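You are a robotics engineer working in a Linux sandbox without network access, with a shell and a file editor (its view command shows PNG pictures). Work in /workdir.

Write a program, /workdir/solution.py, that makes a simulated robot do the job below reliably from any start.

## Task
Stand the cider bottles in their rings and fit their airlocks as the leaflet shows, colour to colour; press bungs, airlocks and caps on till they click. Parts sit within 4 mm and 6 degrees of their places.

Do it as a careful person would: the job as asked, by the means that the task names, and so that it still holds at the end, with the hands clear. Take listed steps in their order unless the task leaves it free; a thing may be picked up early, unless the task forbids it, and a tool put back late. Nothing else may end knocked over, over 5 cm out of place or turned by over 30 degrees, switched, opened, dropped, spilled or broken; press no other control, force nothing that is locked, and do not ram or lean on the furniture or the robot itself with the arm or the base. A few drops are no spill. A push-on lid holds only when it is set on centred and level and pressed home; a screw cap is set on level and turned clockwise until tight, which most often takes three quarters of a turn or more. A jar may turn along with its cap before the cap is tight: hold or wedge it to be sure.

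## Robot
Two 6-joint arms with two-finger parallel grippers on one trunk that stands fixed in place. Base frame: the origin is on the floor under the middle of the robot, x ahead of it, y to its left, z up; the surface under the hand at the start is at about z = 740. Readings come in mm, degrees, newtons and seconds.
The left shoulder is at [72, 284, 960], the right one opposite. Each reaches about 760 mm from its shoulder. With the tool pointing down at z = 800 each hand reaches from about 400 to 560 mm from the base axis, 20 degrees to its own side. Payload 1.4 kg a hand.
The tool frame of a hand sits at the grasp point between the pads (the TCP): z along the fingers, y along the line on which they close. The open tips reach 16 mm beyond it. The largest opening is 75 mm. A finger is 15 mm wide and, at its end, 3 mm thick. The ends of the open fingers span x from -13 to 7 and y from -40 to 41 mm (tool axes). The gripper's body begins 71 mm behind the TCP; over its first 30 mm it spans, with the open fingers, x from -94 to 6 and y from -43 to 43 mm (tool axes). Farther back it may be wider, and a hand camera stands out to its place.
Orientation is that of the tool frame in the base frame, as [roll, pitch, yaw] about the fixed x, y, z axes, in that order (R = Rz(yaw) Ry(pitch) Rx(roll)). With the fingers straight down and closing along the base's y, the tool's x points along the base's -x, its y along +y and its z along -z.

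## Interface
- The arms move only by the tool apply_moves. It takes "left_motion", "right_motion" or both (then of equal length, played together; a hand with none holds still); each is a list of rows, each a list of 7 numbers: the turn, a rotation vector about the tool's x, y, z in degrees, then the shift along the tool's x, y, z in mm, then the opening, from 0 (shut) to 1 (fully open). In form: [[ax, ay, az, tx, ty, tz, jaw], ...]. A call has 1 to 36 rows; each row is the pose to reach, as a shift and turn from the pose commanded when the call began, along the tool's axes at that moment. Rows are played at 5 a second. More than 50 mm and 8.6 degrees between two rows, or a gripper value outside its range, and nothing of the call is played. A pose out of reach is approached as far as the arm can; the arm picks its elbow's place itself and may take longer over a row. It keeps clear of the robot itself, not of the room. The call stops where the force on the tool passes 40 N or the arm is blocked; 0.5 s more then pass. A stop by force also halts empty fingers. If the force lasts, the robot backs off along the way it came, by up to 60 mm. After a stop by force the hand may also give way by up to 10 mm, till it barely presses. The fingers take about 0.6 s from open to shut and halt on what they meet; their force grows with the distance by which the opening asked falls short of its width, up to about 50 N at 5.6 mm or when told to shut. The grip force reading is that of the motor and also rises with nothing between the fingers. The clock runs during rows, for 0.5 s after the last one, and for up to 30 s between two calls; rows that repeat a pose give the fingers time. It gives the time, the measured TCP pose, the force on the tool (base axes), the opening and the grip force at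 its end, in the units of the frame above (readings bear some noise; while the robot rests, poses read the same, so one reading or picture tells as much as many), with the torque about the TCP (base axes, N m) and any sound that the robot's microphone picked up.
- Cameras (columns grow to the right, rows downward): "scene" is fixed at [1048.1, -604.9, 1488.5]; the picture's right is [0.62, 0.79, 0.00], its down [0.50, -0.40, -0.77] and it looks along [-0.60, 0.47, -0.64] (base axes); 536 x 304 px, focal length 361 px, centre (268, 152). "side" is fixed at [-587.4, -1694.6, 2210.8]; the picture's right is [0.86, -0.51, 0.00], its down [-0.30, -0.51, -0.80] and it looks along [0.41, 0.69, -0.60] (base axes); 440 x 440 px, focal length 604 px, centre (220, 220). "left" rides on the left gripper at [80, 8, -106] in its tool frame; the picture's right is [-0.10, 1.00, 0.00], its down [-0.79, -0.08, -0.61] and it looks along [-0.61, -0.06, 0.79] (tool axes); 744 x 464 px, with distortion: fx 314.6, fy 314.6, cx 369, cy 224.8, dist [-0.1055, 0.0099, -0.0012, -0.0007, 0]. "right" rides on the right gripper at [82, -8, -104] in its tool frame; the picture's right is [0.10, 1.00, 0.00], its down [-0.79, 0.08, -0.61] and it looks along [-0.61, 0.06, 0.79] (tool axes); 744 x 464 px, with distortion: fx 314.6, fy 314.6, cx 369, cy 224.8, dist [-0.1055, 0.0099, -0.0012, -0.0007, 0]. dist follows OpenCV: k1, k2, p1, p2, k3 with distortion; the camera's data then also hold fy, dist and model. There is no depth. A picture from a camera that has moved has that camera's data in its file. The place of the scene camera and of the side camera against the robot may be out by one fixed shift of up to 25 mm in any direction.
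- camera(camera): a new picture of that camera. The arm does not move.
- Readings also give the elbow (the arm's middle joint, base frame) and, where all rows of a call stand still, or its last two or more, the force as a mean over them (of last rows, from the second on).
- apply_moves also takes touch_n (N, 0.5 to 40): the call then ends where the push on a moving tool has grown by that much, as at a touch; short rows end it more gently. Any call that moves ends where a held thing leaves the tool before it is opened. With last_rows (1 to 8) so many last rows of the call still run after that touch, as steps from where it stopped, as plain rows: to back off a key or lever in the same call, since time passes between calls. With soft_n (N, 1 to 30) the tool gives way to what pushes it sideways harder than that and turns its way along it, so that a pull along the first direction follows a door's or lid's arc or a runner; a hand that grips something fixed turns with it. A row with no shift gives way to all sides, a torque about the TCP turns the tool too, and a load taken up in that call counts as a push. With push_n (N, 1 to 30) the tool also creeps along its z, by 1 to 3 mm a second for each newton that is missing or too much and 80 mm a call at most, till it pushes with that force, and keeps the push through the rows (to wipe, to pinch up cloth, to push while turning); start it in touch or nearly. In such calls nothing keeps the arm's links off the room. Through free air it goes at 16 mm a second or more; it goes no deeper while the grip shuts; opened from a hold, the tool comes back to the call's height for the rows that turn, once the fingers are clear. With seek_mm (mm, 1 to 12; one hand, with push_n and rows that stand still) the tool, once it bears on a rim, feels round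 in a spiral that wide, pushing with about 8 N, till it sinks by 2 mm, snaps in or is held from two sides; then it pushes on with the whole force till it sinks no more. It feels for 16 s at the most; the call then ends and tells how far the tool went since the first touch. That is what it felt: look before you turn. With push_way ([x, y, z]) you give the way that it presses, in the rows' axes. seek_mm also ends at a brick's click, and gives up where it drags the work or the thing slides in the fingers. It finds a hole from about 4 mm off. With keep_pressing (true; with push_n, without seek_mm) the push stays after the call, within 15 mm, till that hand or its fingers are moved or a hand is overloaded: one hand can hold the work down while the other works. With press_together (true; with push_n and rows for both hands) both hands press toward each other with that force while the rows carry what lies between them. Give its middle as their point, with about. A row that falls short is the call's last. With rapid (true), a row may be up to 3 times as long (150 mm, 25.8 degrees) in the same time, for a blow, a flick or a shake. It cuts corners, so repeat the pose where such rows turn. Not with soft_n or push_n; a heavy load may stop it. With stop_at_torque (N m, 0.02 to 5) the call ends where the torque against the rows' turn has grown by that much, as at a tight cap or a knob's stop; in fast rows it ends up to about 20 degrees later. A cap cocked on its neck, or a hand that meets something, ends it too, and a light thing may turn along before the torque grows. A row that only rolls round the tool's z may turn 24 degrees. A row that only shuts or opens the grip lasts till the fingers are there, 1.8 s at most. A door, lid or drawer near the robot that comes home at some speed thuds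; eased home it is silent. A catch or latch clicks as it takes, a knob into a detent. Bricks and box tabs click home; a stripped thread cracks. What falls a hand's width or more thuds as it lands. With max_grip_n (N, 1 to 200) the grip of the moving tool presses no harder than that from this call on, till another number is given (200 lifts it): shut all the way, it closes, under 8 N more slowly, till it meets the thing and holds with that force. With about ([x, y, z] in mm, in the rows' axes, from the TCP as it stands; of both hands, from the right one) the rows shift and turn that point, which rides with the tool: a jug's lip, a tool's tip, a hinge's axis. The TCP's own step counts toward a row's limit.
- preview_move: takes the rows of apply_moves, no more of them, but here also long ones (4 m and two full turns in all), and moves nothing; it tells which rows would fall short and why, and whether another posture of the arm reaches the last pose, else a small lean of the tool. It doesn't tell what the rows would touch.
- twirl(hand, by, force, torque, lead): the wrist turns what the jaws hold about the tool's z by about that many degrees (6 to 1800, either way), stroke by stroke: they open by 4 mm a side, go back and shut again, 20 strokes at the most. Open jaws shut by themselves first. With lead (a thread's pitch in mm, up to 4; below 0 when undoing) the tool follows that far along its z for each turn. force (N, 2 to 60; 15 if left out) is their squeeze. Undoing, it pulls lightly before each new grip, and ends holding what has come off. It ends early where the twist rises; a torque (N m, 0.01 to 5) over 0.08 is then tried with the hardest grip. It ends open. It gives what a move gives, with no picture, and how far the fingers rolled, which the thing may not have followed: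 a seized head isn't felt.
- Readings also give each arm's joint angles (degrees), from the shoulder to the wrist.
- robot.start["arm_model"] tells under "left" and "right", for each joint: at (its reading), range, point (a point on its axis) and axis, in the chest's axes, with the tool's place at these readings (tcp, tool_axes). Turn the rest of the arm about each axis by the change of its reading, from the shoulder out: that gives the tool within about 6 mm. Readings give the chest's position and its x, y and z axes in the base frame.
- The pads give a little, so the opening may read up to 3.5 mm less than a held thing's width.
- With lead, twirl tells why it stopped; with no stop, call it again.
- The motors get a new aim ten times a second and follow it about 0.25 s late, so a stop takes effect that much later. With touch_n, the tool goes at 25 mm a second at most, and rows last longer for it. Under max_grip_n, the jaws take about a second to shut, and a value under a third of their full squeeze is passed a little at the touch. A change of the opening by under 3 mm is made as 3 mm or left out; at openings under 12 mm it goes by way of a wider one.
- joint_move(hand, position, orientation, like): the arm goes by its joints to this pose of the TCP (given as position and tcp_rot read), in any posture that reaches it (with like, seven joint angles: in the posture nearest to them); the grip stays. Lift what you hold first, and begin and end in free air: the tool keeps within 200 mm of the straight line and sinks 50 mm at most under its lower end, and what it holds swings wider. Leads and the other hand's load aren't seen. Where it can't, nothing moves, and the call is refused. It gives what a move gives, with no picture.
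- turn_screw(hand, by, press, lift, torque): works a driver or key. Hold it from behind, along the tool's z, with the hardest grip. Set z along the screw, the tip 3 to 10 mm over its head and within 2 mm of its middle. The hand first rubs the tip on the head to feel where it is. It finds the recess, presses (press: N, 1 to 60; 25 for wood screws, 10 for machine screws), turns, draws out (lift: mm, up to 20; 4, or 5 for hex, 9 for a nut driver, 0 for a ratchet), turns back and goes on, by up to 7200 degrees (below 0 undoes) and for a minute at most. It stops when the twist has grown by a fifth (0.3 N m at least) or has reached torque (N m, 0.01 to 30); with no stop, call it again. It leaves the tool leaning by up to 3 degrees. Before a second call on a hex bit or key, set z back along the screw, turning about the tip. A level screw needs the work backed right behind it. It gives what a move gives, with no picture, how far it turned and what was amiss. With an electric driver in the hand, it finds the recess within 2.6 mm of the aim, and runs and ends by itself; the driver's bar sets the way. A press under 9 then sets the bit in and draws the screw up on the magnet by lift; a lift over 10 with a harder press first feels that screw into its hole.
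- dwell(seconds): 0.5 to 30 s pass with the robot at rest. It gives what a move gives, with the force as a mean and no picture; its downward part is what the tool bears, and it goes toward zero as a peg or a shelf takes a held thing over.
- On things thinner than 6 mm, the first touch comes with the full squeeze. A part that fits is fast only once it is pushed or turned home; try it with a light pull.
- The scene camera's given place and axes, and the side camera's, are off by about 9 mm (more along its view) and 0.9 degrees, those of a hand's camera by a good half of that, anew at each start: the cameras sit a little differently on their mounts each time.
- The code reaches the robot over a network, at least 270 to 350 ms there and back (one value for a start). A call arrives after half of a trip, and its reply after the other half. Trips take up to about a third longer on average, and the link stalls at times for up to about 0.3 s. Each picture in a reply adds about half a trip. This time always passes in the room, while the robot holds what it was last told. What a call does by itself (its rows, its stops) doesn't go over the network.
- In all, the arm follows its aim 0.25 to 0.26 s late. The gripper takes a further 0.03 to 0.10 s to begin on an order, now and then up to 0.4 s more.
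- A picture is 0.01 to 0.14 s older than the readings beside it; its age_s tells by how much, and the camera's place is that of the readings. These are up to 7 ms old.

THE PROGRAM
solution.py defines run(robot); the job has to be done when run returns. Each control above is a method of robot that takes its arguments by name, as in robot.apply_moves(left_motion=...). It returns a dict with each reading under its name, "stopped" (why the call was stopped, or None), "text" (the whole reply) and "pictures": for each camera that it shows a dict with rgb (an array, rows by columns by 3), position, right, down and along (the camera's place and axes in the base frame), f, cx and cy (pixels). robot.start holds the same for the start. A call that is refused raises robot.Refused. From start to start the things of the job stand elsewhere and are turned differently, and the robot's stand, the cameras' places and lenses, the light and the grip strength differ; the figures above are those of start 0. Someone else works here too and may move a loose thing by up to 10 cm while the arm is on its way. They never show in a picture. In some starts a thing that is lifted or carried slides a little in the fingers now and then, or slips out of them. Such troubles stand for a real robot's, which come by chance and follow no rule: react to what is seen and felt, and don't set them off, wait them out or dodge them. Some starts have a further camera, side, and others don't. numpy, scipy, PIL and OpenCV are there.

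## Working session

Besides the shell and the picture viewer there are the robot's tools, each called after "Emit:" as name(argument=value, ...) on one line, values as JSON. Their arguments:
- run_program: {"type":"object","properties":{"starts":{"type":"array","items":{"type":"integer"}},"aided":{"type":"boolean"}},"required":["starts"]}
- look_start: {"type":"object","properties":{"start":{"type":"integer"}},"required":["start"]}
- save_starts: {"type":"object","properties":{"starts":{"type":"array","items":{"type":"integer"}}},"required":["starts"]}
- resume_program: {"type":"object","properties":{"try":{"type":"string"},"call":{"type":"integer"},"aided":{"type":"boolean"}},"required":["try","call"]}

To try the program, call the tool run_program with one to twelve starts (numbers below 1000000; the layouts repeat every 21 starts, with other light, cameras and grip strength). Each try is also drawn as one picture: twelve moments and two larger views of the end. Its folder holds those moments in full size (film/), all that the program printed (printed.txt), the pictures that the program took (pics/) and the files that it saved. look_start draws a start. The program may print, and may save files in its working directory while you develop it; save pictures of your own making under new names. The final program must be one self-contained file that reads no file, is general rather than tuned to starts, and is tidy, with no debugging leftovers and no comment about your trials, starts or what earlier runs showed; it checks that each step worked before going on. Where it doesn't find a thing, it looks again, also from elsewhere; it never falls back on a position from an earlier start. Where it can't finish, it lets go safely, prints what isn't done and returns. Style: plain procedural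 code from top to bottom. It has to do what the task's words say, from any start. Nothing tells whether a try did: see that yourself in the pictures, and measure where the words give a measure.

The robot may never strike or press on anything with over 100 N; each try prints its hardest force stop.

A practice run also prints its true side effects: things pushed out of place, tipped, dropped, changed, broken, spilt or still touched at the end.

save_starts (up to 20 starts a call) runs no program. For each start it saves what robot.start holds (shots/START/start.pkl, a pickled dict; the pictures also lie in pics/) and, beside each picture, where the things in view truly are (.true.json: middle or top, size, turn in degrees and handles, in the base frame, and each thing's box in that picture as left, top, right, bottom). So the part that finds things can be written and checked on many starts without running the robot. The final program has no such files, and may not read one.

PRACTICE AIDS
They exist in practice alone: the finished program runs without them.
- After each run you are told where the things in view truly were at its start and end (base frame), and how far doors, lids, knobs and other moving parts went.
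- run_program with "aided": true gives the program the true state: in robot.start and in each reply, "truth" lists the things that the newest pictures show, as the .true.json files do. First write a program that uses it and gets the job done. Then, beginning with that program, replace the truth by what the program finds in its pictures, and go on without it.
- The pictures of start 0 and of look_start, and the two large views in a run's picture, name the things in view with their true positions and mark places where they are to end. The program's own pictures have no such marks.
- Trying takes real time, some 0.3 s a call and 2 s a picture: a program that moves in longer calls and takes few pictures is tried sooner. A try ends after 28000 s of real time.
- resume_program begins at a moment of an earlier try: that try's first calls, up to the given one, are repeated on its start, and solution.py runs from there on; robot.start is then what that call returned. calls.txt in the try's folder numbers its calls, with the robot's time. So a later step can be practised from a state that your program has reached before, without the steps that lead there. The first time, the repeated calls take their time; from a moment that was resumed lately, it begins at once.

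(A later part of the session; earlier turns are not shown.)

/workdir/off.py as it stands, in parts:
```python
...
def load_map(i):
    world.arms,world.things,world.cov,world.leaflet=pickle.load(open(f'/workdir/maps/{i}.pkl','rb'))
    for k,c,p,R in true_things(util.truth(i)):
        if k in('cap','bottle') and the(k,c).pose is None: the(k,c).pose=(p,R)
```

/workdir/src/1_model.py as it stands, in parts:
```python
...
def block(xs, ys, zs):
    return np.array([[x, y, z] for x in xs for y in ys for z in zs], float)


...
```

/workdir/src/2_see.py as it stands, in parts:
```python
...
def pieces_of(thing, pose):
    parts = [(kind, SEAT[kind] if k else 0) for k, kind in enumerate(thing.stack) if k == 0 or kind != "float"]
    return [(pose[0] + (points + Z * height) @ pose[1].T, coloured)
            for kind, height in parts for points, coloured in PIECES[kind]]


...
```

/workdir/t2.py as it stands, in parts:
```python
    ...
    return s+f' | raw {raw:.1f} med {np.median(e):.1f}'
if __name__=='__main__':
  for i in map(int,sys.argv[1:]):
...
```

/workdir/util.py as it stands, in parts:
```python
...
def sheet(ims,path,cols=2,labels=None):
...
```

```bash
cd /workdir && cat src/3_find.py src/4_plan.py
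```

```text
# ---------------------------------------------------------------- finding things

# For each kind: the height of the middle of its colour, and the least area of it (mm2) worth a try.
PATCH = {"ring": (15, 1500), "bottle": (50, 900), "bung": (18, 450), "cap": (10, 550), "airlock": (17, 600),
         "float": (30, 150), "rack": (25, 4000)}


def in_workspace(points):
    reach = np.min([norm((points - arm.base)[..., :2]) for arm in world.arms], axis=0)
    return (reach < 790) & ((points[..., 0] > 130) | (np.abs(points[..., 1]) > 450))


def paleness(view):
    """How much bluer than its surroundings each pixel is: white things stand out from wood."""
    if "white" not in view.tints:
        blue = view.rgb[..., 2]
        view.tints["white"] = blue / (cv2.medianBlur(blue.astype(np.uint8), 61) + 8.0) - 1
    return view.tints["white"]


def seeds(view, thing, explained):
    """Middles of the patches of a thing's colour that no known thing explains."""
    tint, least = (paleness(view), 0.04) if thing.colour == "white" else (view.tints[thing.colour], 0.17)
    mask = (tint > least * (0.5 if thing.colour == "yellow" else 1)) & (explained == 0) & (view.behind_hand == 0)
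    mask = cv2.morphologyEx(mask.astype(np.uint8), cv2.MORPH_OPEN, np.ones((2, 2) if thing.kind == "ring" else (3, 3)))
    height, area = PATCH[thing.kind]
    height += TRAY if thing.kind == "ring" else TABLE
    found = []
    for contour in cv2.findContours(mask, cv2.RETR_EXTERNAL, cv2.CHAIN_APPROX_NONE)[0]:
        if len(contour) < 12:
            continue
        corner = contour[:, 0].min(0) - 1
        patch = np.zeros(contour[:, 0].max(0)[::-1] - corner[::-1] + 2, np.uint8)
        cv2.fillPoly(patch, [contour - corner], 1)
        middle = np.argwhere(patch).mean(0)[::-1] + corner
        centre, *beside = cast(view, middle + np.array([[0, 0], [1, 0], [0, 1]]), height)
        scale = view.lens["f"] / norm(centre - view.camera[0])
        size = patch.sum() / scale ** 2
        if not in_workspace(centre) or size < area * (0.25 if thing.kind in ("bung", "cap") else 0.7) or (thing.colour == "white" and size > 4000):
            continue
        found.append(centre)
        if size > 3 * area and thing.kind in ("bung", "cap", "airlock", "float"):
            depth = cv2.distanceTransform(patch, cv2.DIST_L2, 3)
            for _ in range(4):
                _, deepest, _, at = cv2.minMaxLoc(depth)
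                point = cast(view, at + corner, height)[0]
                if deepest > 0.4 * RADIUS[thing.kind] * scale and norm(point - centre) > 14:
                    found.append(point)
                cv2.circle(depth, at, int(28 * scale), 0, -1)
    return found


def resting_poses(thing, seed):
    """Poses, with their spread, in which a thing may rest round this point."""
    ground = np.r_[seed[:2], TRAY if thing.kind == "ring" else TABLE]
    if thing.kind == "airlock":
        return [((ground + 17 * Z + 52 * level(yaw), lying(yaw)), [200, 200, 4, 6, 6, 30]) for yaw in range(0, 360, 24)]
    if thing.kind == "rack":
        return [((ground, turn(Z * yaw)), [200, 200, 0.5, 0.2, 0.2, 30]) for yaw in range(0, 180, 12)]
    return [((ground, np.eye(3)), [200, 200, 0.4, 0.3, 0.3, 0])]


def is_clear(thing, pose):
    """No other loose thing is known to be at this very place."""
    return all(other is thing or not other.pose or other.holder or other.kind == "ring"
               or norm(middle_of(other) - middle_of(thing, pose)) > (32 if other.kind == "bottle" else 16)
               for other in world.things)


def middle_of(thing, pose=None):
    p, R = pose or thing.pose
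    return p + R[:, 2] * LENGTH.get(thing.kind, 30) / 2


def remember():
    return world.cov.copy(), [arm.errors.copy() for arm in world.arms], [thing.pose for thing in world.things]


def restore(memory):
    world.cov = memory[0].copy()
    for arm, errors in zip(world.arms, memory[1]):
        arm.errors = errors.copy()
    for thing, pose in zip(world.things, memory[2]):
        thing.pose = pose


def candidates(view, thing, near=None):
    """Poses in which a thing would explain an unexplained patch of its colour, the best first."""
    explained = np.zeros_like(view.behind_hand)
    for other in world.things:
        if other.pose and other is not thing and not other.holder:
            paint_thing(explained, view, other)
    tries, found, memory = [], [], remember()
    for seed in seeds(view, thing, cv2.dilate(explained, np.ones((3, 3)))):
        if near is None or norm((seed - near)[:2]) < 150:
            reach = 20 * view.lens["f"] / norm(seed - view.camera[0])
            lines = [(outline(view, thing, pose), pose, sigma) for pose, sigma in resting_poses(thing, seed)]
            ranked = [(best_shift(view, thing.colour, line, reach)[1], pose, sigma, reach)
                      for line, pose, sigma in lines if line.share > 0.35 and len(line.points) >= 10]
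            tries += sorted(ranked, key=lambda t: -t[0])[:5]
    for _, pose, sigma, reach in sorted(tries, key=lambda t: -t[0])[:10]:
        assume(thing, pose, sigma)
        match = fit(view, thing, reach)
        if (match and match.score > 0.65 and match.line.share > 0.35 and match.surprise < 4
                and is_clear(thing, match.pose) and looks_right(view, thing, match)):
            found.append((match, pose, sigma))
        restore(memory)
    return sorted(found, key=lambda f: -f[0].score * f[0].line.share)


def track(view, thing):
    """Match a known thing where it is expected."""
    match = fit(view, thing)
    if match and match.score > 0.5 and match.count >= 10 and match.surprise < 4.5 and (
            thing.holder or len(thing.stack) > 1 or looks_right(view, thing, match)):
        absorb(view, match)
        return match


def study(view, first=()):
    """Update all things that a picture shows; gives their matches by slot."""
    let_play(view.arm, view.q)
    place_camera(view)
    mark_hidden(view)
    shown = [t for t in world.things if t.pose and t.holder in (None, view.arm)]
    matches = {t.slot: track(view, t) for t in sorted(shown, key=lambda t: all(t is not f for f in first))}
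    return {slot: match for slot, match in matches.items() if match}


def support(thing, views):
    """How strongly these pictures speak for the thing's pose (above 0) or against it."""
    total = 0.0
    for view in views:
        place_camera(view)
        share = outline(view, thing, thing.pose).share
        if share > 0.3:
            match = track(view, thing)
            total += share * ((match.score ** 2 if match else 0) - 0.3)
    return total


def locate(thing, views, near=None):
    """Find a thing afresh: of all poses that some picture suggests, take the one that most pictures bear out."""
    thing.pose = thing.holder = None
    for view in views:
        place_camera(view)
        mark_hidden(view)
    memory, tried, best = remember(), [], (0.2, None)
    for view in views:
        place_camera(view)
        for match, pose, sigma in candidates(view, thing, near):
            if all(norm(match.pose[0] - p) > 5 for p in tried):
                tried.append(match.pose[0])
                assume(thing, pose, sigma)
                absorb(view, match)
                total = match.line.share * (match.score ** 2 - 0.3) + support(thing, [v for v in views if v is not view])
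                best = max(best, (total, remember()), key=lambda b: b[0])
                restore(memory)
                place_camera(view)
        if best[0] > 4:
            break
    restore(best[1] or memory)
    thing.support = best[0]
    return best[1] is not None


def find_leaflet(views):
    """The standing leaflet as a leaning box (pose, half sizes), from its bottom edge; None if no picture shows it."""
    edges = []
    for view in views:
        place_camera(view)
        pale = (paleness(view) > 0.07) & (view.behind_hand == 0) & (view.owner == 0)
        pale = cv2.morphologyEx(pale.astype(np.uint8), cv2.MORPH_OPEN, np.ones((2, 2)))
        for contour in cv2.findContours(pale, cv2.RETR_EXTERNAL, cv2.CHAIN_APPROX_SIMPLE)[0]:
            corners = cast(view, cv2.approxPolyDP(cv2.convexHull(contour), 4, True), TABLE)
            for a, b in zip(corners, np.roll(corners, 1, 0)):
                middle, back = (a + b) / 2, unit(np.cross(Z, b - a))
                back *= np.sign(back @ middle)
                faces_robot = back @ unit(middle * [1, 1, 0]) > 0.8 and 550 < norm(middle[:2]) < 950
                if 150 < norm(a - b) < 460 and faces_robot and ((corners - middle) @ back).max() > 100:
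                    edges.append((a, b, back))
    if not edges:
        return None
    ends = np.array([edge[:2] for edge in edges])
    on_line = [np.abs((ends - a) @ back).max(1) < 10 for a, _, back in edges]
    best = int(np.argmax([norm(ends[on, 0] - ends[on, 1]).sum() for on in on_line]))
    R = turn(Z * heading(edges[best][2])) @ turn(Y * 18)
    across = (ends[on_line[best]] - edges[best][0]) @ R[:, 1]
    centre = edges[best][0] + R @ [50, (across.min() + across.max()) / 2, 140]
    return (centre, R), np.array([50, max(np.ptp(across) / 2, 210), 160])


def map_table(views):
    """Calibrate both arms on their survey pictures and find all things in them."""
    for arm in world.arms:
        calibrate_on_fingers(arm, [view for view in views if view.arm is arm])
    blank = world.cov.copy()
    plain = [thing for thing in world.things if thing.kind in ("bung", "cap")]
    for view in views:
        study(view)
        for thing in plain:
            for match, pose, sigma in [] if thing.pose else candidates(view, thing)[:1]:
                if match.score > 0.85 and match.line.share > 0.9:
                    assume(thing, pose, sigma)
                    absorb(view, match)
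    for thing in world.things:
        if thing.pose is None or support(thing, views) < 1:
            locate(thing, views)
    world.cov = blank
    for thing in world.things:
        if thing.pose:
            assume(thing, thing.pose, np.minimum(resting_poses(thing, X)[0][1], 4))
    for view in views:
        study(view)
    world.leaflet = find_leaflet(views)


# ---------------------------------------------------------------- collisions

def finger_balls():
    balls = []
    for z in (14.5, 7, 0, -12, -24, -37, -52):
        r = np.interp(z, [-55, -35, -12.7, 14.5], [11.3, 8.3, 3.6, 1.5])
        back = np.interp(z, [-52, -45, -10, 14.5], [-60, -55, -26, -6.5])
        balls += [[x, r, z, r] for x in np.linspace(6 - r, back + r, 3)]
    return np.array(balls)


# The hand as balls (x, y, z, radius) in the tool frame: one finger, then palm, wrist and camera.
FINGER_BALLS = finger_balls()
HAND_BALLS = np.array([[x, y, -86, 17] for x in (-9, -33, -57, -81) for y in (-28, 0, 28)]
                      + [[-86, y, -68, 11] for y in (-32, 0, 32)] + [[-44, y, -118, 30] for y in (-15, 15)]
                      + [[-44, 0, -166, 36], [15, 0, -112, 18], [50, 0, -112, 18], [88, -8, -116, 15], [88, 8, -116, 15]])
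TABLE_SLAB = Record(pose=(np.array([0, 0, TABLE - 500]), np.eye(3)), half=np.array([3e3, 3e3, 500]), spare=0)
PLATFORM = Record(pose=(np.array([30, 0, 830.0]), np.eye(3)), half=np.array([130, 440, 30]), spare=5)
TRUNK = Record(pose=(np.array([0, 0, 1200.0]), np.eye(3)), half=np.array([110, 110, 400]), spare=5)


def solids_of(thing, pose=None, stack=None):
    """Boxes (three half sizes) and cylinders (two) that stand for a thing, with the room to spare round them."""
    pose = pose or thing.pose
    if thing.kind == "rack":
        return [Record(pose=compose(pose, (15 * Z, np.eye(3))), half=np.array([90, 30, 15]), spare=0)]
    solids = []
    for k, kind in enumerate(stack or thing.stack):
        for radius, low, high in CYLINDERS[kind]:
            centre = Z * ((SEAT[kind] if k else 0) + (low + high) / 2)
            solids.append(Record(pose=compose(pose, (centre, np.eye(3))), half=np.array([radius, (high - low) / 2]),
                                 spare=4 if thing.kind == "bottle" else 0))
    return solids


def scene(without=()):
    """Everything that an arm could hit."""
    solids = [TABLE_SLAB, PLATFORM, TRUNK]
    rings = [the("ring", colour).pose[0] for colour in COLOURS if the("ring", colour).pose]
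    if len(rings) == 3:
        span = max((a - b for a in rings for b in rings), key=norm)
        pose = np.r_[np.mean(rings, axis=0)[:2], TABLE], turn(Z * heading(span))
        solids += [Record(pose=pose, half=np.array(half), spare=0) for half in ([150, 47, 20], [176, 10, 6])]
    if world.leaflet:
        solids.append(Record(pose=world.leaflet[0], half=world.leaflet[1], spare=0))
    for thing in world.things:
        if thing.pose and not thing.holder and all(thing is not other for other in without):
            solids += solids_of(thing)
    return solids


def gaps(points, radii, solids, enough=70):
    """Distance of each ball from the nearest solid."""
    flat, radii = points.reshape(-1, 3), np.broadcast_to(radii, points.shape[:-1]).ravel()
    nearest = np.full(len(flat), float(enough))
    for solid in solids:
        (centre, R), size = solid.pose, norm(solid.half) + solid.spare
        near = np.flatnonzero(flat[:, 2] - radii < centre[2] + size + nearest)
        near = near[norm(flat[near] - centre) - radii[near] < size + nearest[near]]
        local = np.abs((flat[near] - centre) @ R)
        beyond = (np.c_[norm(local[:, :2]), local[:, 2]] if len(solid.half) == 2 else local) - solid.half
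        distance = norm(np.maximum(beyond, 0)) + np.minimum(beyond.max(1), 0) - radii[near] - solid.spare
        nearest[near] = np.minimum(nearest[near], distance)
    return nearest.reshape(points.shape[:-1])


def balls_of(kind, pose):
    """Balls that fill a round thing."""
    balls = []
    for radius, low, high in CYLINDERS[kind]:
        r = min(radius, (high - low) / 2, 12)
        hoop = (radius - r) * level(np.arange(0, 360, 45.0 if radius > r else 360.0))
        balls += [np.r_[pose[0] + pose[1] @ (point + Z * h), r]
                  for h in np.linspace(low + r, high - r, int((high - low) / 30) + 2) for point in hoop]
    return np.array(balls)


def joints_for(arm, p, R):
    """About the joint readings at which the tool truly has these poses."""
    shift, back = invert(foot_error(arm))
    return inverse(arm, shift + p @ back.T, back @ R) - joint_error(arm, HOME)


def freedom(q):
    """Degrees to the nearest joint limit."""
    return np.minimum(q - LIMITS[0], LIMITS[1] - q).min(-1)


def clearance(arm, p, R, width, solids, load=None):
    """Least distance of arm, hand and load from the solids at each tool pose; very low out of reach."""
    q = joints_for(arm, p, R)
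    room, fine = np.full(len(p), -99.0), freedom(q) >= 0
    if fine.any():
        p, R, q = p[fine], R[fine], q[fine]
        fingers = FINGER_BALLS + [0, width / 2, 0, 0]
        balls = np.vstack([fingers, fingers * [1, -1, 1, 1], HAND_BALLS] + ([] if load is None else [load]))
        ahead = level(q[:, 0])
        upper, last = (np.sin(a) * ahead + np.cos(a) * Z for a in np.radians([q[:, 1:2], q[:, 1:4].sum(1)[:, None]]))
        elbow = arm.base + LINKS[0, 0] * ahead + LINKS[1, 2] * upper
        wrist = p - R @ LINKS[5] - LINKS[3, 2] * last
        links = [elbow - 100 * upper, wrist + 37 * last] + [elbow + (wrist - elbow) * s for s in np.linspace(0, 1, 7)]
        points = np.hstack([p[:, None] + balls[:, :3] @ R.transpose(0, 2, 1), np.stack(links, 1)])
        room[fine] = gaps(points, np.r_[balls[:, 3], [40] * len(links)], solids).min(1)
    return room


# ---------------------------------------------------------------- paths

# A hand's place as (heading, distance, height) from its shoulder's axis, azimuth against that heading, and tilt.
PLACE_SCALE = np.array([7, 1, 1, 3, 4.0])


def place_of(arm, pose):
    p, R = pose
    yaw, azimuth = heading(p - arm.base), heading(R[:, 1]) - 90
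    tilt = np.degrees(np.arctan2(R[:, 2] @ level(azimuth), -R[2, 2]))
    return np.array([yaw, norm((p - arm.base)[:2]), p[2], wrap(azimuth - yaw), tilt])


def poses_at(arm, places):
    yaw, distance, height, swing, tilt = np.moveaxis(places, -1, 0)
    return arm.base * [1, 1, 0] + level(yaw) * distance[..., None] + Z * height[..., None], aimed(yaw + swing, tilt)


def find_path(arm, start, goal, width, solids, load=None, upright=False):
    """Places along a short way from start to goal that keeps well clear of everything; None if there is none."""
    rng = np.random.default_rng(0)
    ends = np.array([start, goal])
    spread = np.c_[rng.normal(0, 14, 500), rng.uniform(-260, 40, 500), rng.uniform(0, 300, 500), rng.normal(0, 10, 500),
                   rng.normal(8, 12, 500) * (not upright)] * rng.uniform(0.15, 1, (500, 1)) ** 0.5
    nodes = start + np.clip(rng.uniform(-0.5, 1.5, (500, 1)), 0, 1) * (goal - start) + spread
    nodes[:, 3] *= rng.choice([1, 1, 0.3], 500)
    solids = solids + [Record(pose=TABLE_SLAB.pose, half=TABLE_SLAB.half, spare=15)]
    end_room = np.maximum(clearance(arm, *poses_at(arm, ends), width, solids, load), -20)
    node_room = clearance(arm, *poses_at(arm, nodes), width, solids, load)

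    def is_free(a, b, margin):
        steps = a + np.linspace(0, 1, int(norm((b - a) * PLACE_SCALE) / 14) + 3)[1:-1, None] * (b - a)
        needed = (end_room - 1.5 + 0.2 * norm((steps[:, None] - ends) * PLACE_SCALE)).min(1)
        return (clearance(arm, *poses_at(arm, steps), width, solids, load) >= np.minimum(needed, margin)).all()

    for margin in (40, 22, 10):
        places = np.vstack([ends, nodes[node_room > margin][:130]])
        cost = norm((places[:, None] - places) * PLACE_SCALE) + 60
        checked = np.zeros(cost.shape, bool)
        for _ in range(250):
            distance, previous = shortest_path(cost, indices=1, return_predecessors=True)
            if not np.isfinite(distance[0]):
                break
            route = [0]
            while route[-1] != 1:
                route.append(previous[route[-1]])
            for a, b in zip(route, route[1:]):
                if not checked[a, b] and not is_free(places[a], places[b], margin):
                    cost[a, b] = cost[b, a] = np.inf
                    break
                checked[a, b] = True
            else:
                return places[route]
    return None


# ---------------------------------------------------------------- grasps

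# Where each kind is held: height on its axis, how far beyond the TCP that point lies, and the squeeze (N).
HOLD = {"bottle": (130, 4, 40), "bung": (20.5, 10, 20), "airlock": (42, 4, 15), "float": (33, 10, 12), "cap": (11, 10, 12)}
GIRTH = {"bottle": 34, "bung": 34, "airlock": 34, "float": 22, "cap": 40}
MOUTH = {"bottle": 20, "bung": 145, "airlock": 159, "float": 225, "cap": 225}  # where a foot enters, over the tray
RELEASE = dict(SEAT, float=206)                                               # where that foot is let go
HOVER, STANDOFF = 14, 65


def is_standing(pose):
    return abs(pose[1][2, 2]) > 0.75


def way_back(R):
    """The direction in which a hand draws back from a grasp."""
    return unit(Z - R[..., 2])


def upright_tilt(axis):
    """The tool's tilt at which this direction of the tool frame points up."""
    return np.degrees(np.arctan2(-axis[..., 0], -axis[..., 2]))


def grasp_pose(kind, pose, azimuth, tilt, short=0.0):
    """Tool pose(s) that hold a thing, perhaps a little short of its middle."""
    height, depth, _ = HOLD[kind]
    R = aimed(azimuth, tilt)
    return pose[0] + pose[1][:, 2] * height - R[..., 2] * depth - level(azimuth) * np.asarray(short)[..., None], R


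def grasps(arm, kind, pose, solids):
    """All ways to take a thing that are in reach and clear, the best first."""
    towards = heading(pose[0] - arm.base)
    stem = heading(-pose[1][:, 2])
    azimuths = towards + np.arange(-110, 111, 10.0) if is_standing(pose) else np.array([stem, stem + 180])
    tilts = np.r_[-32:36:4, 36:57:2.0]
    azimuth, tilt, short = (a.ravel() for a in np.meshgrid(azimuths, tilts, [0, 0.35 * GIRTH[kind] / 2]))
    p, R = grasp_pose(kind, pose, azimuth, tilt, short)
    slack = freedom(joints_for(arm, p, R))
    keep = (slack > 2) & ((short == 0) | (norm((p - arm.base)[:, :2]) > 560))
    azimuth, tilt, short, p, R, slack = (a[keep] for a in (azimuth, tilt, short, p, R, slack))
    found = []
    above = [solid for solid in solids if solid is not TABLE_SLAB]
    for extra in (20, 10):
        width = GIRTH[kind] + extra
        room = np.where(clearance(arm, p, R, width, [TABLE_SLAB]) > 1, 70.0, -99.0)
        for back in (0, 15, 35, STANDOFF):
            ok = room > 1
            room[ok] = np.minimum(room[ok], clearance(arm, p[ok] + back * way_back(R[ok]), R[ok], width, above) - back / 15)
        cost = (np.abs(wrap(azimuth - towards)) / 60 + np.abs(tilt - 15) / 20 + 12 / np.clip(room, 1, 14) + short / 2
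                + 6 / slack + (extra < 20))
        found += [Record(arm=arm, azimuth=azimuth[k], tilt=tilt[k], short=short[k], width=width, cost=cost[k],
                         held=compose(invert((p[k], R[k])), pose)) for k in np.flatnonzero(room > 1)]
    return sorted(found, key=lambda grasp: grasp.cost)


def holding(held, foot, azimuth, tilt):
    """Tool pose(s) that put a held thing's foot here."""
    R = aimed(azimuth, tilt)
    return foot - R @ held[0], R


def fitting(arm, kind, held, base, solids):
    """The best (cost, azimuth) from which to fit a held thing to the stack at base; None if there is none."""
    tilt = upright_tilt(held[1][:, 2])
    if not -10 < tilt < (84 if kind == "airlock" else 57):
        return None
    swing = np.arange(-60, 61, 10.0)
    azimuth = heading(base - arm.base) + swing
    low, R = holding(held, base + Z * RELEASE[kind], azimuth, tilt + 0 * swing)
    high = low + Z * (MOUTH[kind] + HOVER + 4 - RELEASE[kind])
    room = np.minimum(clearance(arm, low, R, GIRTH[kind] + 20, solids),
                      clearance(arm, high - 30 * level(azimuth), R, GIRTH[kind], solids, balls_of(kind, held)))
    slack = freedom(joints_for(arm, high, R))
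    cost = np.abs(swing) / 40 + 20 / np.clip(room, 1, 25) + 10 / np.maximum(slack, 1) + abs(tilt - 15) / 25
    cost[(room < 4) | (slack < 4)] = np.inf
    return (cost.min(), azimuth[cost.argmin()]) if np.isfinite(cost.min()) else None


def direct_plan(kind, pose, base, here, there):
    """The best grasp with which one hand can both take a thing and fit it, among these solids here and there."""
    best = None
    for arm in world.arms:
        fits = {}
        for grasp in grasps(arm, kind, pose, here) if norm((base - arm.base)[:2]) < 640 else []:
            key = round(upright_tilt(grasp.held[1][:, 2]))
            if best and grasp.cost > best.cost:
                break
            if key not in fits:
                fits[key] = fitting(arm, kind, grasp.held, base, there)
            if fits[key] and (best is None or grasp.cost + fits[key][0] < best.cost):
                best = Record(grasp=grasp, cost=grasp.cost + fits[key][0])
    return best
```

```bash
cd /workdir && cat off.py both.sh t11.py util.py && cat exp/base.py exp/cal.py mk.sh
```

```text
import sys, glob, time, pickle
import util
for f in sorted(glob.glob('/workdir/src/[0-9]_*.py')): exec(compile(open(f).read(),f,'exec'))
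np.set_printoptions(precision=2,suppress=True,linewidth=190)
def views_of(L):
    V=[]
    for l in L:
        world.reply=l['r']; V.append(make_view(world.arms[l['hand']=='right'],l['pic']))
    return V
def true_things(T):
    out=[]
    for t in T:
        w=t['name'].split(); kind=w[-1]; colour={'float':'white','rack':'yellow'}.get(kind,w[0]); c=np.array(t['centre'],float)
        if kind=='airlock': R=turn(Z*(t['yaw']+90))@turn(Y*-t['tilt']); p=c-41*R[:,2]
        else: R=turn(Z*t['yaw']); p=c.copy(); p[2]=t['foot_top_z'][0]
        out.append((kind,colour,p,R))
    return out
def draw(view,lines,scale=1):
    im=cv2.resize(view.lens['rgb'].astype(np.uint8),None,fx=scale,fy=scale,interpolation=cv2.INTER_CUBIC)
    for px,col in lines:
        for u,v in px: cv2.circle(im,(int((u+.5)*scale),int((v+.5)*scale)),0 if scale<2 else 1,col,-1)
    return im
def anchor(i,kinds=('bung','cap','bottle','airlock','float')):
    T=true_things(util.truth(i)); used=[]
    for k,c,p,R in T:
        if k not in kinds: continue
        t=next((t for t in world.things if t.kind==k and t.colour==c and t.pose is None),None)
        if t is not None and not any(u==(k,c) and norm(p-q)<5 for u,q in used): assume(t,(p,R),[.3,.3,.3,.3,.3,.3]); used.append(((k,c),p))
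def overlay(view,scale=1,things=None):
    place_camera(view); mark_hidden(view); lines=[]
    for t in things or world.things:
        if t.pose:
            l=outline(view,t,pose_in(view,t))
            if len(l.points):
                o,f=edge_offsets(view,t.colour,l,2); g=f&(abs(o)<1)
                lines+=[(l.pixels[g],(255,255,0)),(l.pixels[~g],(255,0,255))]
    im=draw(view,lines,scale)
    for c in cv2.findContours(view.behind_hand,cv2.RETR_LIST,cv2.CHAIN_APPROX_NONE)[0]: cv2.polylines(im,[c*scale],True,(0,255,255))
    return im
def load_map(i):
    world.arms,world.things,world.cov,world.leaflet=pickle.load(open(f'/workdir/maps/{i}.pkl','rb'))
    for k,c,p,R in true_things(util.truth(i)):
        if k in('cap','bottle') and the(k,c).pose is None: the(k,c).pose=(p,R)
export OMP_NUM_THREADS=1 OPENBLAS_NUM_THREADS=1; python $1 0 1 2 3 4 5 6 7 8 9 10 > o1 2>&1 & python $1 11 12 13 14 15 16 17 18 19 20 >o2 2>&1; wait; cat o1 o2
from off import *
ORDER=['bottle','bung','airlock','float','cap']
for i in map(int,sys.argv[1:]):
    load_map(i); t0=time.time(); s=f'{i:2d}'
    loose=[t for t in world.things if t.kind in ORDER]
    for t in loose:
        R=min(norm((middle_of(t)-a.base)[:2]) for a in world.arms)
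        def can(solids): return min([g.cost for a in world.arms for g in grasps(a,t.kind,t.pose,solids)[:1]]+[99])
        now=can(scene())
        if now>12:
            bare=can(scene([o for o in loose if o is not t])); norack=can(scene([o for o in world.things if o is not t and o.kind!='ring']))
            s+=f' | {t.kind}-{t.colour[0]} R{R:.0f} {now:.0f}/{bare:.0f}/{norack:.0f}'
            if t.kind=='airlock': s+=' stem%.0f'%wrap(heading(-t.pose[1][:,2])-heading(middle_of(t)-min(world.arms,key=lambda a:norm(a.base-t.pose[0])).base))
    print(s,'%.1fs'%(time.time()-t0),flush=True)
import pickle, json, glob, numpy as np
def load(i): return pickle.load(open(f'/workdir/shots/{i}/start.pkl','rb'))
def truth(i):
    out={}
    for f in glob.glob(f'/workdir/shots/{i}/pics/*.true.json'):
        for t in json.load(open(f))['things']:
            out[(t['name'],tuple(t['centre']))]=t
    return sorted(out.values(),key=lambda t:t['name'])
from PIL import Image, ImageDraw
def sheet(ims,path,cols=2,labels=None):
    ims=[Image.fromarray(np.ascontiguousarray(i)) if isinstance(i,np.ndarray) else i for i in ims]
    w=max(i.width for i in ims);h=max(i.height for i in ims)
    W=Image.new('RGB',(w*cols,h*((len(ims)+cols-1)//cols)))
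    for k,i in enumerate(ims):
        i=i.copy()
        if labels: ImageDraw.Draw(i).text((3,3),str(labels[k]),fill='yellow')
        W.paste(i,(w*(k%cols),h*(k//cols)))
    W.save(path)
def log(run): return pickle.load(open(f'/workdir/runs/{run}/log.pkl','rb'))
import os
def survey(i):
    n=105+i
    return log([d for d in (f'017_start{n}',f'018_start{n}',f'019_start{n}') if os.path.isdir('/workdir/runs/'+d)][0])
import pickle
S={}
def eul(R): return Ro.from_matrix(R).as_euler('xyz',degrees=True).tolist()
def pose(h): return np.array(S['r'][h+'_position']),Ro.from_euler('xyz',S['r'][h+'_tcp_rot'],degrees=True).as_matrix()
def joints(h): return np.delete(S['r'][h+'_joint angles'],2)
def play(h,poses,jaw,**kw):
    for i in range(0,len(poses),36):
        p0,R0=S.get('cmd'+h) or pose(h)
        rows=[[*np.degrees(Ro.from_matrix(R0.T@R).as_rotvec()),*(R0.T@(p-p0)),jaw] for p,R in poses[i:i+36]]
        S['r']=S['robot'].apply_moves(**{h+'_motion':[[float(v) for v in r] for r in rows]},**kw)
        S['cmd'+h]=poses[i:i+36][-1]
        CALLS.append((h,S['cmd'+h],{k:v for k,v in S['r'].items() if k!='pictures'},S.get('tag')))
        if S['r']['stopped']:
            S['cmd'+h]=None
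            return S['r']['stopped']
def qmove(h,q1,jaw=1,step=30):
    q0=ik(h,*(S.get('cmd'+h) or pose(h)))[0]
    n=1
    while True:
        P=[fk(h,q0+(q1-q0)*k/n) for k in range(n+1)]
        if all(np.linalg.norm(a[0]-b[0])<step and np.degrees(Ro.from_matrix(a[1].T@b[1]).magnitude())<7 for a,b in zip(P,P[1:])): break
        n+=1
    return play(h,P[1:]+P[-1:],jaw)
def line(h,p,R,jaw=1,step=20,**kw):
    p0,R0=S.get('cmd'+h) or pose(h)
    v=Ro.from_matrix(R0.T@R).as_rotvec()
    n=int(max(np.linalg.norm(p-p0)/step,np.degrees(np.linalg.norm(v))/6))+1
    return play(h,[(p0+(p-p0)*k/n,R0@Ro.from_rotvec(v*k/n).as_matrix()) for k in range(1,n+1)],jaw,**kw)
def ok(h,p,R,m=2):
    q,sl=ik(h,np.array(p,float),R)
    return sl>2 and (q>LIM[:,0]+m).all() and (q<LIM[:,1]-m).all()
LOG=[];CALLS=[]
def snap(h,tag=''):
    c=S['robot'].camera(camera=h)
    LOG.append(dict(hand=h,tag=tag,r={k:v for k,v in S['r'].items() if k!='pictures'},pic=c['pictures'][h],truth=c.get('truth'),cmd=S.get('cmd'+h)))
    return c
def dump(): pickle.dump(LOG,open('log.pkl','wb')); pickle.dump(CALLS,open('calls.pkl','wb'))
def begin(robot):
    S.clear(); LOG.clear(); S['robot']=robot; S['r']=robot.start
def brief(h):
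    r=S['r']; return f"t{r['t']} {r[h+'_position']} {r[h+'_tcp_rot']} F{r[h+'_contact_force']} w{r[h+'_gripper_width']} ff{r[h+'_finger_force']} {r['stopped']}"
X={'left':np.r_[1.23,1.1,0.12,2.4,1.48,0.32,5.45,1.05,2.14,0.21,-0.25,-0.02,0.01,-0.1,0.29,0.41,0.01,np.zeros(5)],
   'right':np.r_[0.64,-0.82,-0.13,-0.69,1.49,0.03,1.06,4.95,-3.25,0.22,-0.25,-0.28,0.06,0.12,-0.02,0.05,0.15,np.zeros(5)]}
def axes(h,q):
    s=SIDE[h]; p,R,ch=fk(h,q,True); y=rz(-s*q[0])@[0,1,0]
    R5=rz(-s*q[0])@ry(q[1]+q[2]+q[3])
    return [np.array([0,0,1.]),y,y,y,R5[:,0],R[:,2]],ch+[ch[-1]],p,R
def grav(h,q):
    A,ch,p,R=axes(h,q)
    ms=[(1.4,(ch[1]+ch[2])/2,1),(1.0,(ch[2]+ch[3])/2,2),(.45,ch[3],2),(.4,ch[4],3),(.9,ch[4]+R@[8,0,75],5)]
    return np.array([sum(np.cross(c-ch[j],[0,0,-9.81*m/1000])@A[j] for m,c,k in ms if k>=j) for j in range(6)])
def true_of(h,p,R):
    q=ik(h,p,R)[0]; A,ch,_,_=axes(h,q); x=X[h]; dq=np.radians(x[:6]+np.r_[0,x[12:17]]*grav(h,q))
    for j in range(5,-1,-1):
        Rj=Ro.from_rotvec(A[j]*dq[j]).as_matrix(); p=ch[j]+Rj@(p-ch[j]); R=Rj@R
    return p,R
def read_of(h,p,R):
    p=np.array(p,float); a,B=p.copy(),R.copy()
    for _ in range(5):
        t,T=true_of(h,a,B); a=a+p-t; B=R@T.T@B
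    if not ok(h,a,B,0.5): print('UNREACHABLE',p,ik(h,a,B))
    return a,B
def go(h,p,R,jaw=1,far=False,fix=1,**kw):
    a,B=read_of(h,p,R)
    st=qmove(h,ik(h,a,B)[0],jaw) if far else line(h,a,B,jaw,**kw)
    for _ in range(fix):
        if st: break
        m,M=pose(h); c,C=S['cmd'+h]; st=play(h,[(c+a-m,B@M.T@C)]*2,jaw)
    return st
def th(name,near=None):
    T=[t for t in S['r']['truth'] if t['name']==name]
    if near is not None: T.sort(key=lambda t:np.linalg.norm(np.array(t['centre'])-near))
    return (T[0]['centre'],T[0]['yaw'],T[0]['tilt']) if T else None
def say(h,tag,*names):
    p,R=true_of(h,*pose(h)); r=S['r']; c=S.get('cmd'+h)
    extra=[k+':'+str(v) for k,v in r.items() if not k.startswith(('left_','right_','chest','truth','pictures','text','stopped','t')) and 'allow' not in k or k.startswith('touch')]
    print(tag,'t',r['t'],'tcp',p.round(1),'lag',(pose(h)[0]-c[0]).round(1) if c else None,'F',r[h+'_contact_force'],'w',r[h+'_gripper_width'],r[h+'_finger_force'],r['stopped'] or '',*[th(n,p) for n in names],*extra)
def grip(h,jaw,**kw): return play(h,[S.get('cmd'+h) or pose(h)]*5,jaw,**kw)
def Z(z): return np.array([0,0,z],float)
COMP=np.array([.15,.15,.16,3.8,3.8,3.8])
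def jac(h,q,pt=None):
    A,ch,p,R=axes(h,q); s=SIDE[h]; sg=[-s,1,1,1,-s,-s]
    if pt is None: pt=p
    return np.array([np.r_[np.cross(a*g,pt-c),a*g] for a,c,g in zip(A,ch,sg)]).T
def press2(h,jaw,names,off=(0,0,0),fs=range(3,40,3)):
    c0=S.get('cmd'+h) or pose(h); qc=ik(h,*c0)[0]; p0,R0=pose(h); pt0=p0+R0@off; J=jac(h,joints(h),pt0)
    ff=COMP*(-J[2]/1000); corr=np.zeros(6); S['tag']='press'
    for F in fs:
        st=play(h,[fk(h,qc+ff*(F-1.5)+corr),fk(h,qc+ff*F+corr)],jaw); say(h,'F%d'%F,*names)
        if st or S['r'].get('heard'): break
        m,M=pose(h); e=pt0-(m+M@off); e[2]=0
        corr+=np.degrees(np.linalg.solve(J,np.r_[e,Ro.from_matrix(R0@M.T).as_rotvec()*.5]))*.7
    play(h,[fk(h,qc+(ff*F+corr)*k) for k in np.linspace(.9,0,8)],jaw); say(h,'unload',*names); S['tag']=None
#!/bin/bash
(sed '/^if __name__/,$d' kin.py; cat exp/base.py "$@") > solution.py
```

View /workdir/start0/pics/000_scene.png

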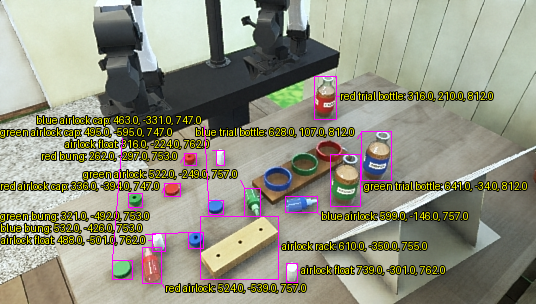

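```bash
cd /workdir && cat > top.py <<'EOF'
from off import *
def top_view(i=None,s=0.62,title=''):
    W=int(1500*s); H=int(820*s); im=np.full((H,W,3),235,np.uint8)
    def px(p): p=np.atleast_2d(p); return np.c_[(750-p[:,1])*s,(860-p[:,0])*s].astype(np.int32)
    col={'red':(220,30,30),'green':(20,160,40),'blue':(30,60,220),'yellow':(210,170,40),'white':(120,120,120)}
    for a in world.arms:
        for r in (300,520,600,716): cv2.circle(im,tuple(px(a.base)[0].tolist()),int(r*s),(200,200,200),1)
    if world.leaflet:
        (c,R),h=world.leaflet; cv2.polylines(im,[cv2.convexHull(px(c+block((-h[0],h[0]),(-h[1],h[1]),(-140,))@R.T))],True,(0,0,0))
    for t in sorted(world.things,key=lambda t:t.kind!='rack'):
        if t.pose:
            for pts,_ in pieces_of(t,t.pose):
                hull=cv2.convexHull(px(pts))
                if t.kind in('ring','cap'): cv2.polylines(im,[hull],True,col[t.colour],2)
                else: cv2.fillPoly(im,[hull],col[t.colour])
    cv2.putText(im,title,(5,20),0,.7,(0,0,0),2)
    return im
if __name__=='__main__':
    ims=[]
    for i in map(int,sys.argv[1:]):
        load_map(i); ims.append(top_view(title=f'L{i}'))
    util.sheet(ims,'view/top.png',2)
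EOF
python top.py 1 2 5 7 8 12 18 20
```

```text
(no output)
```

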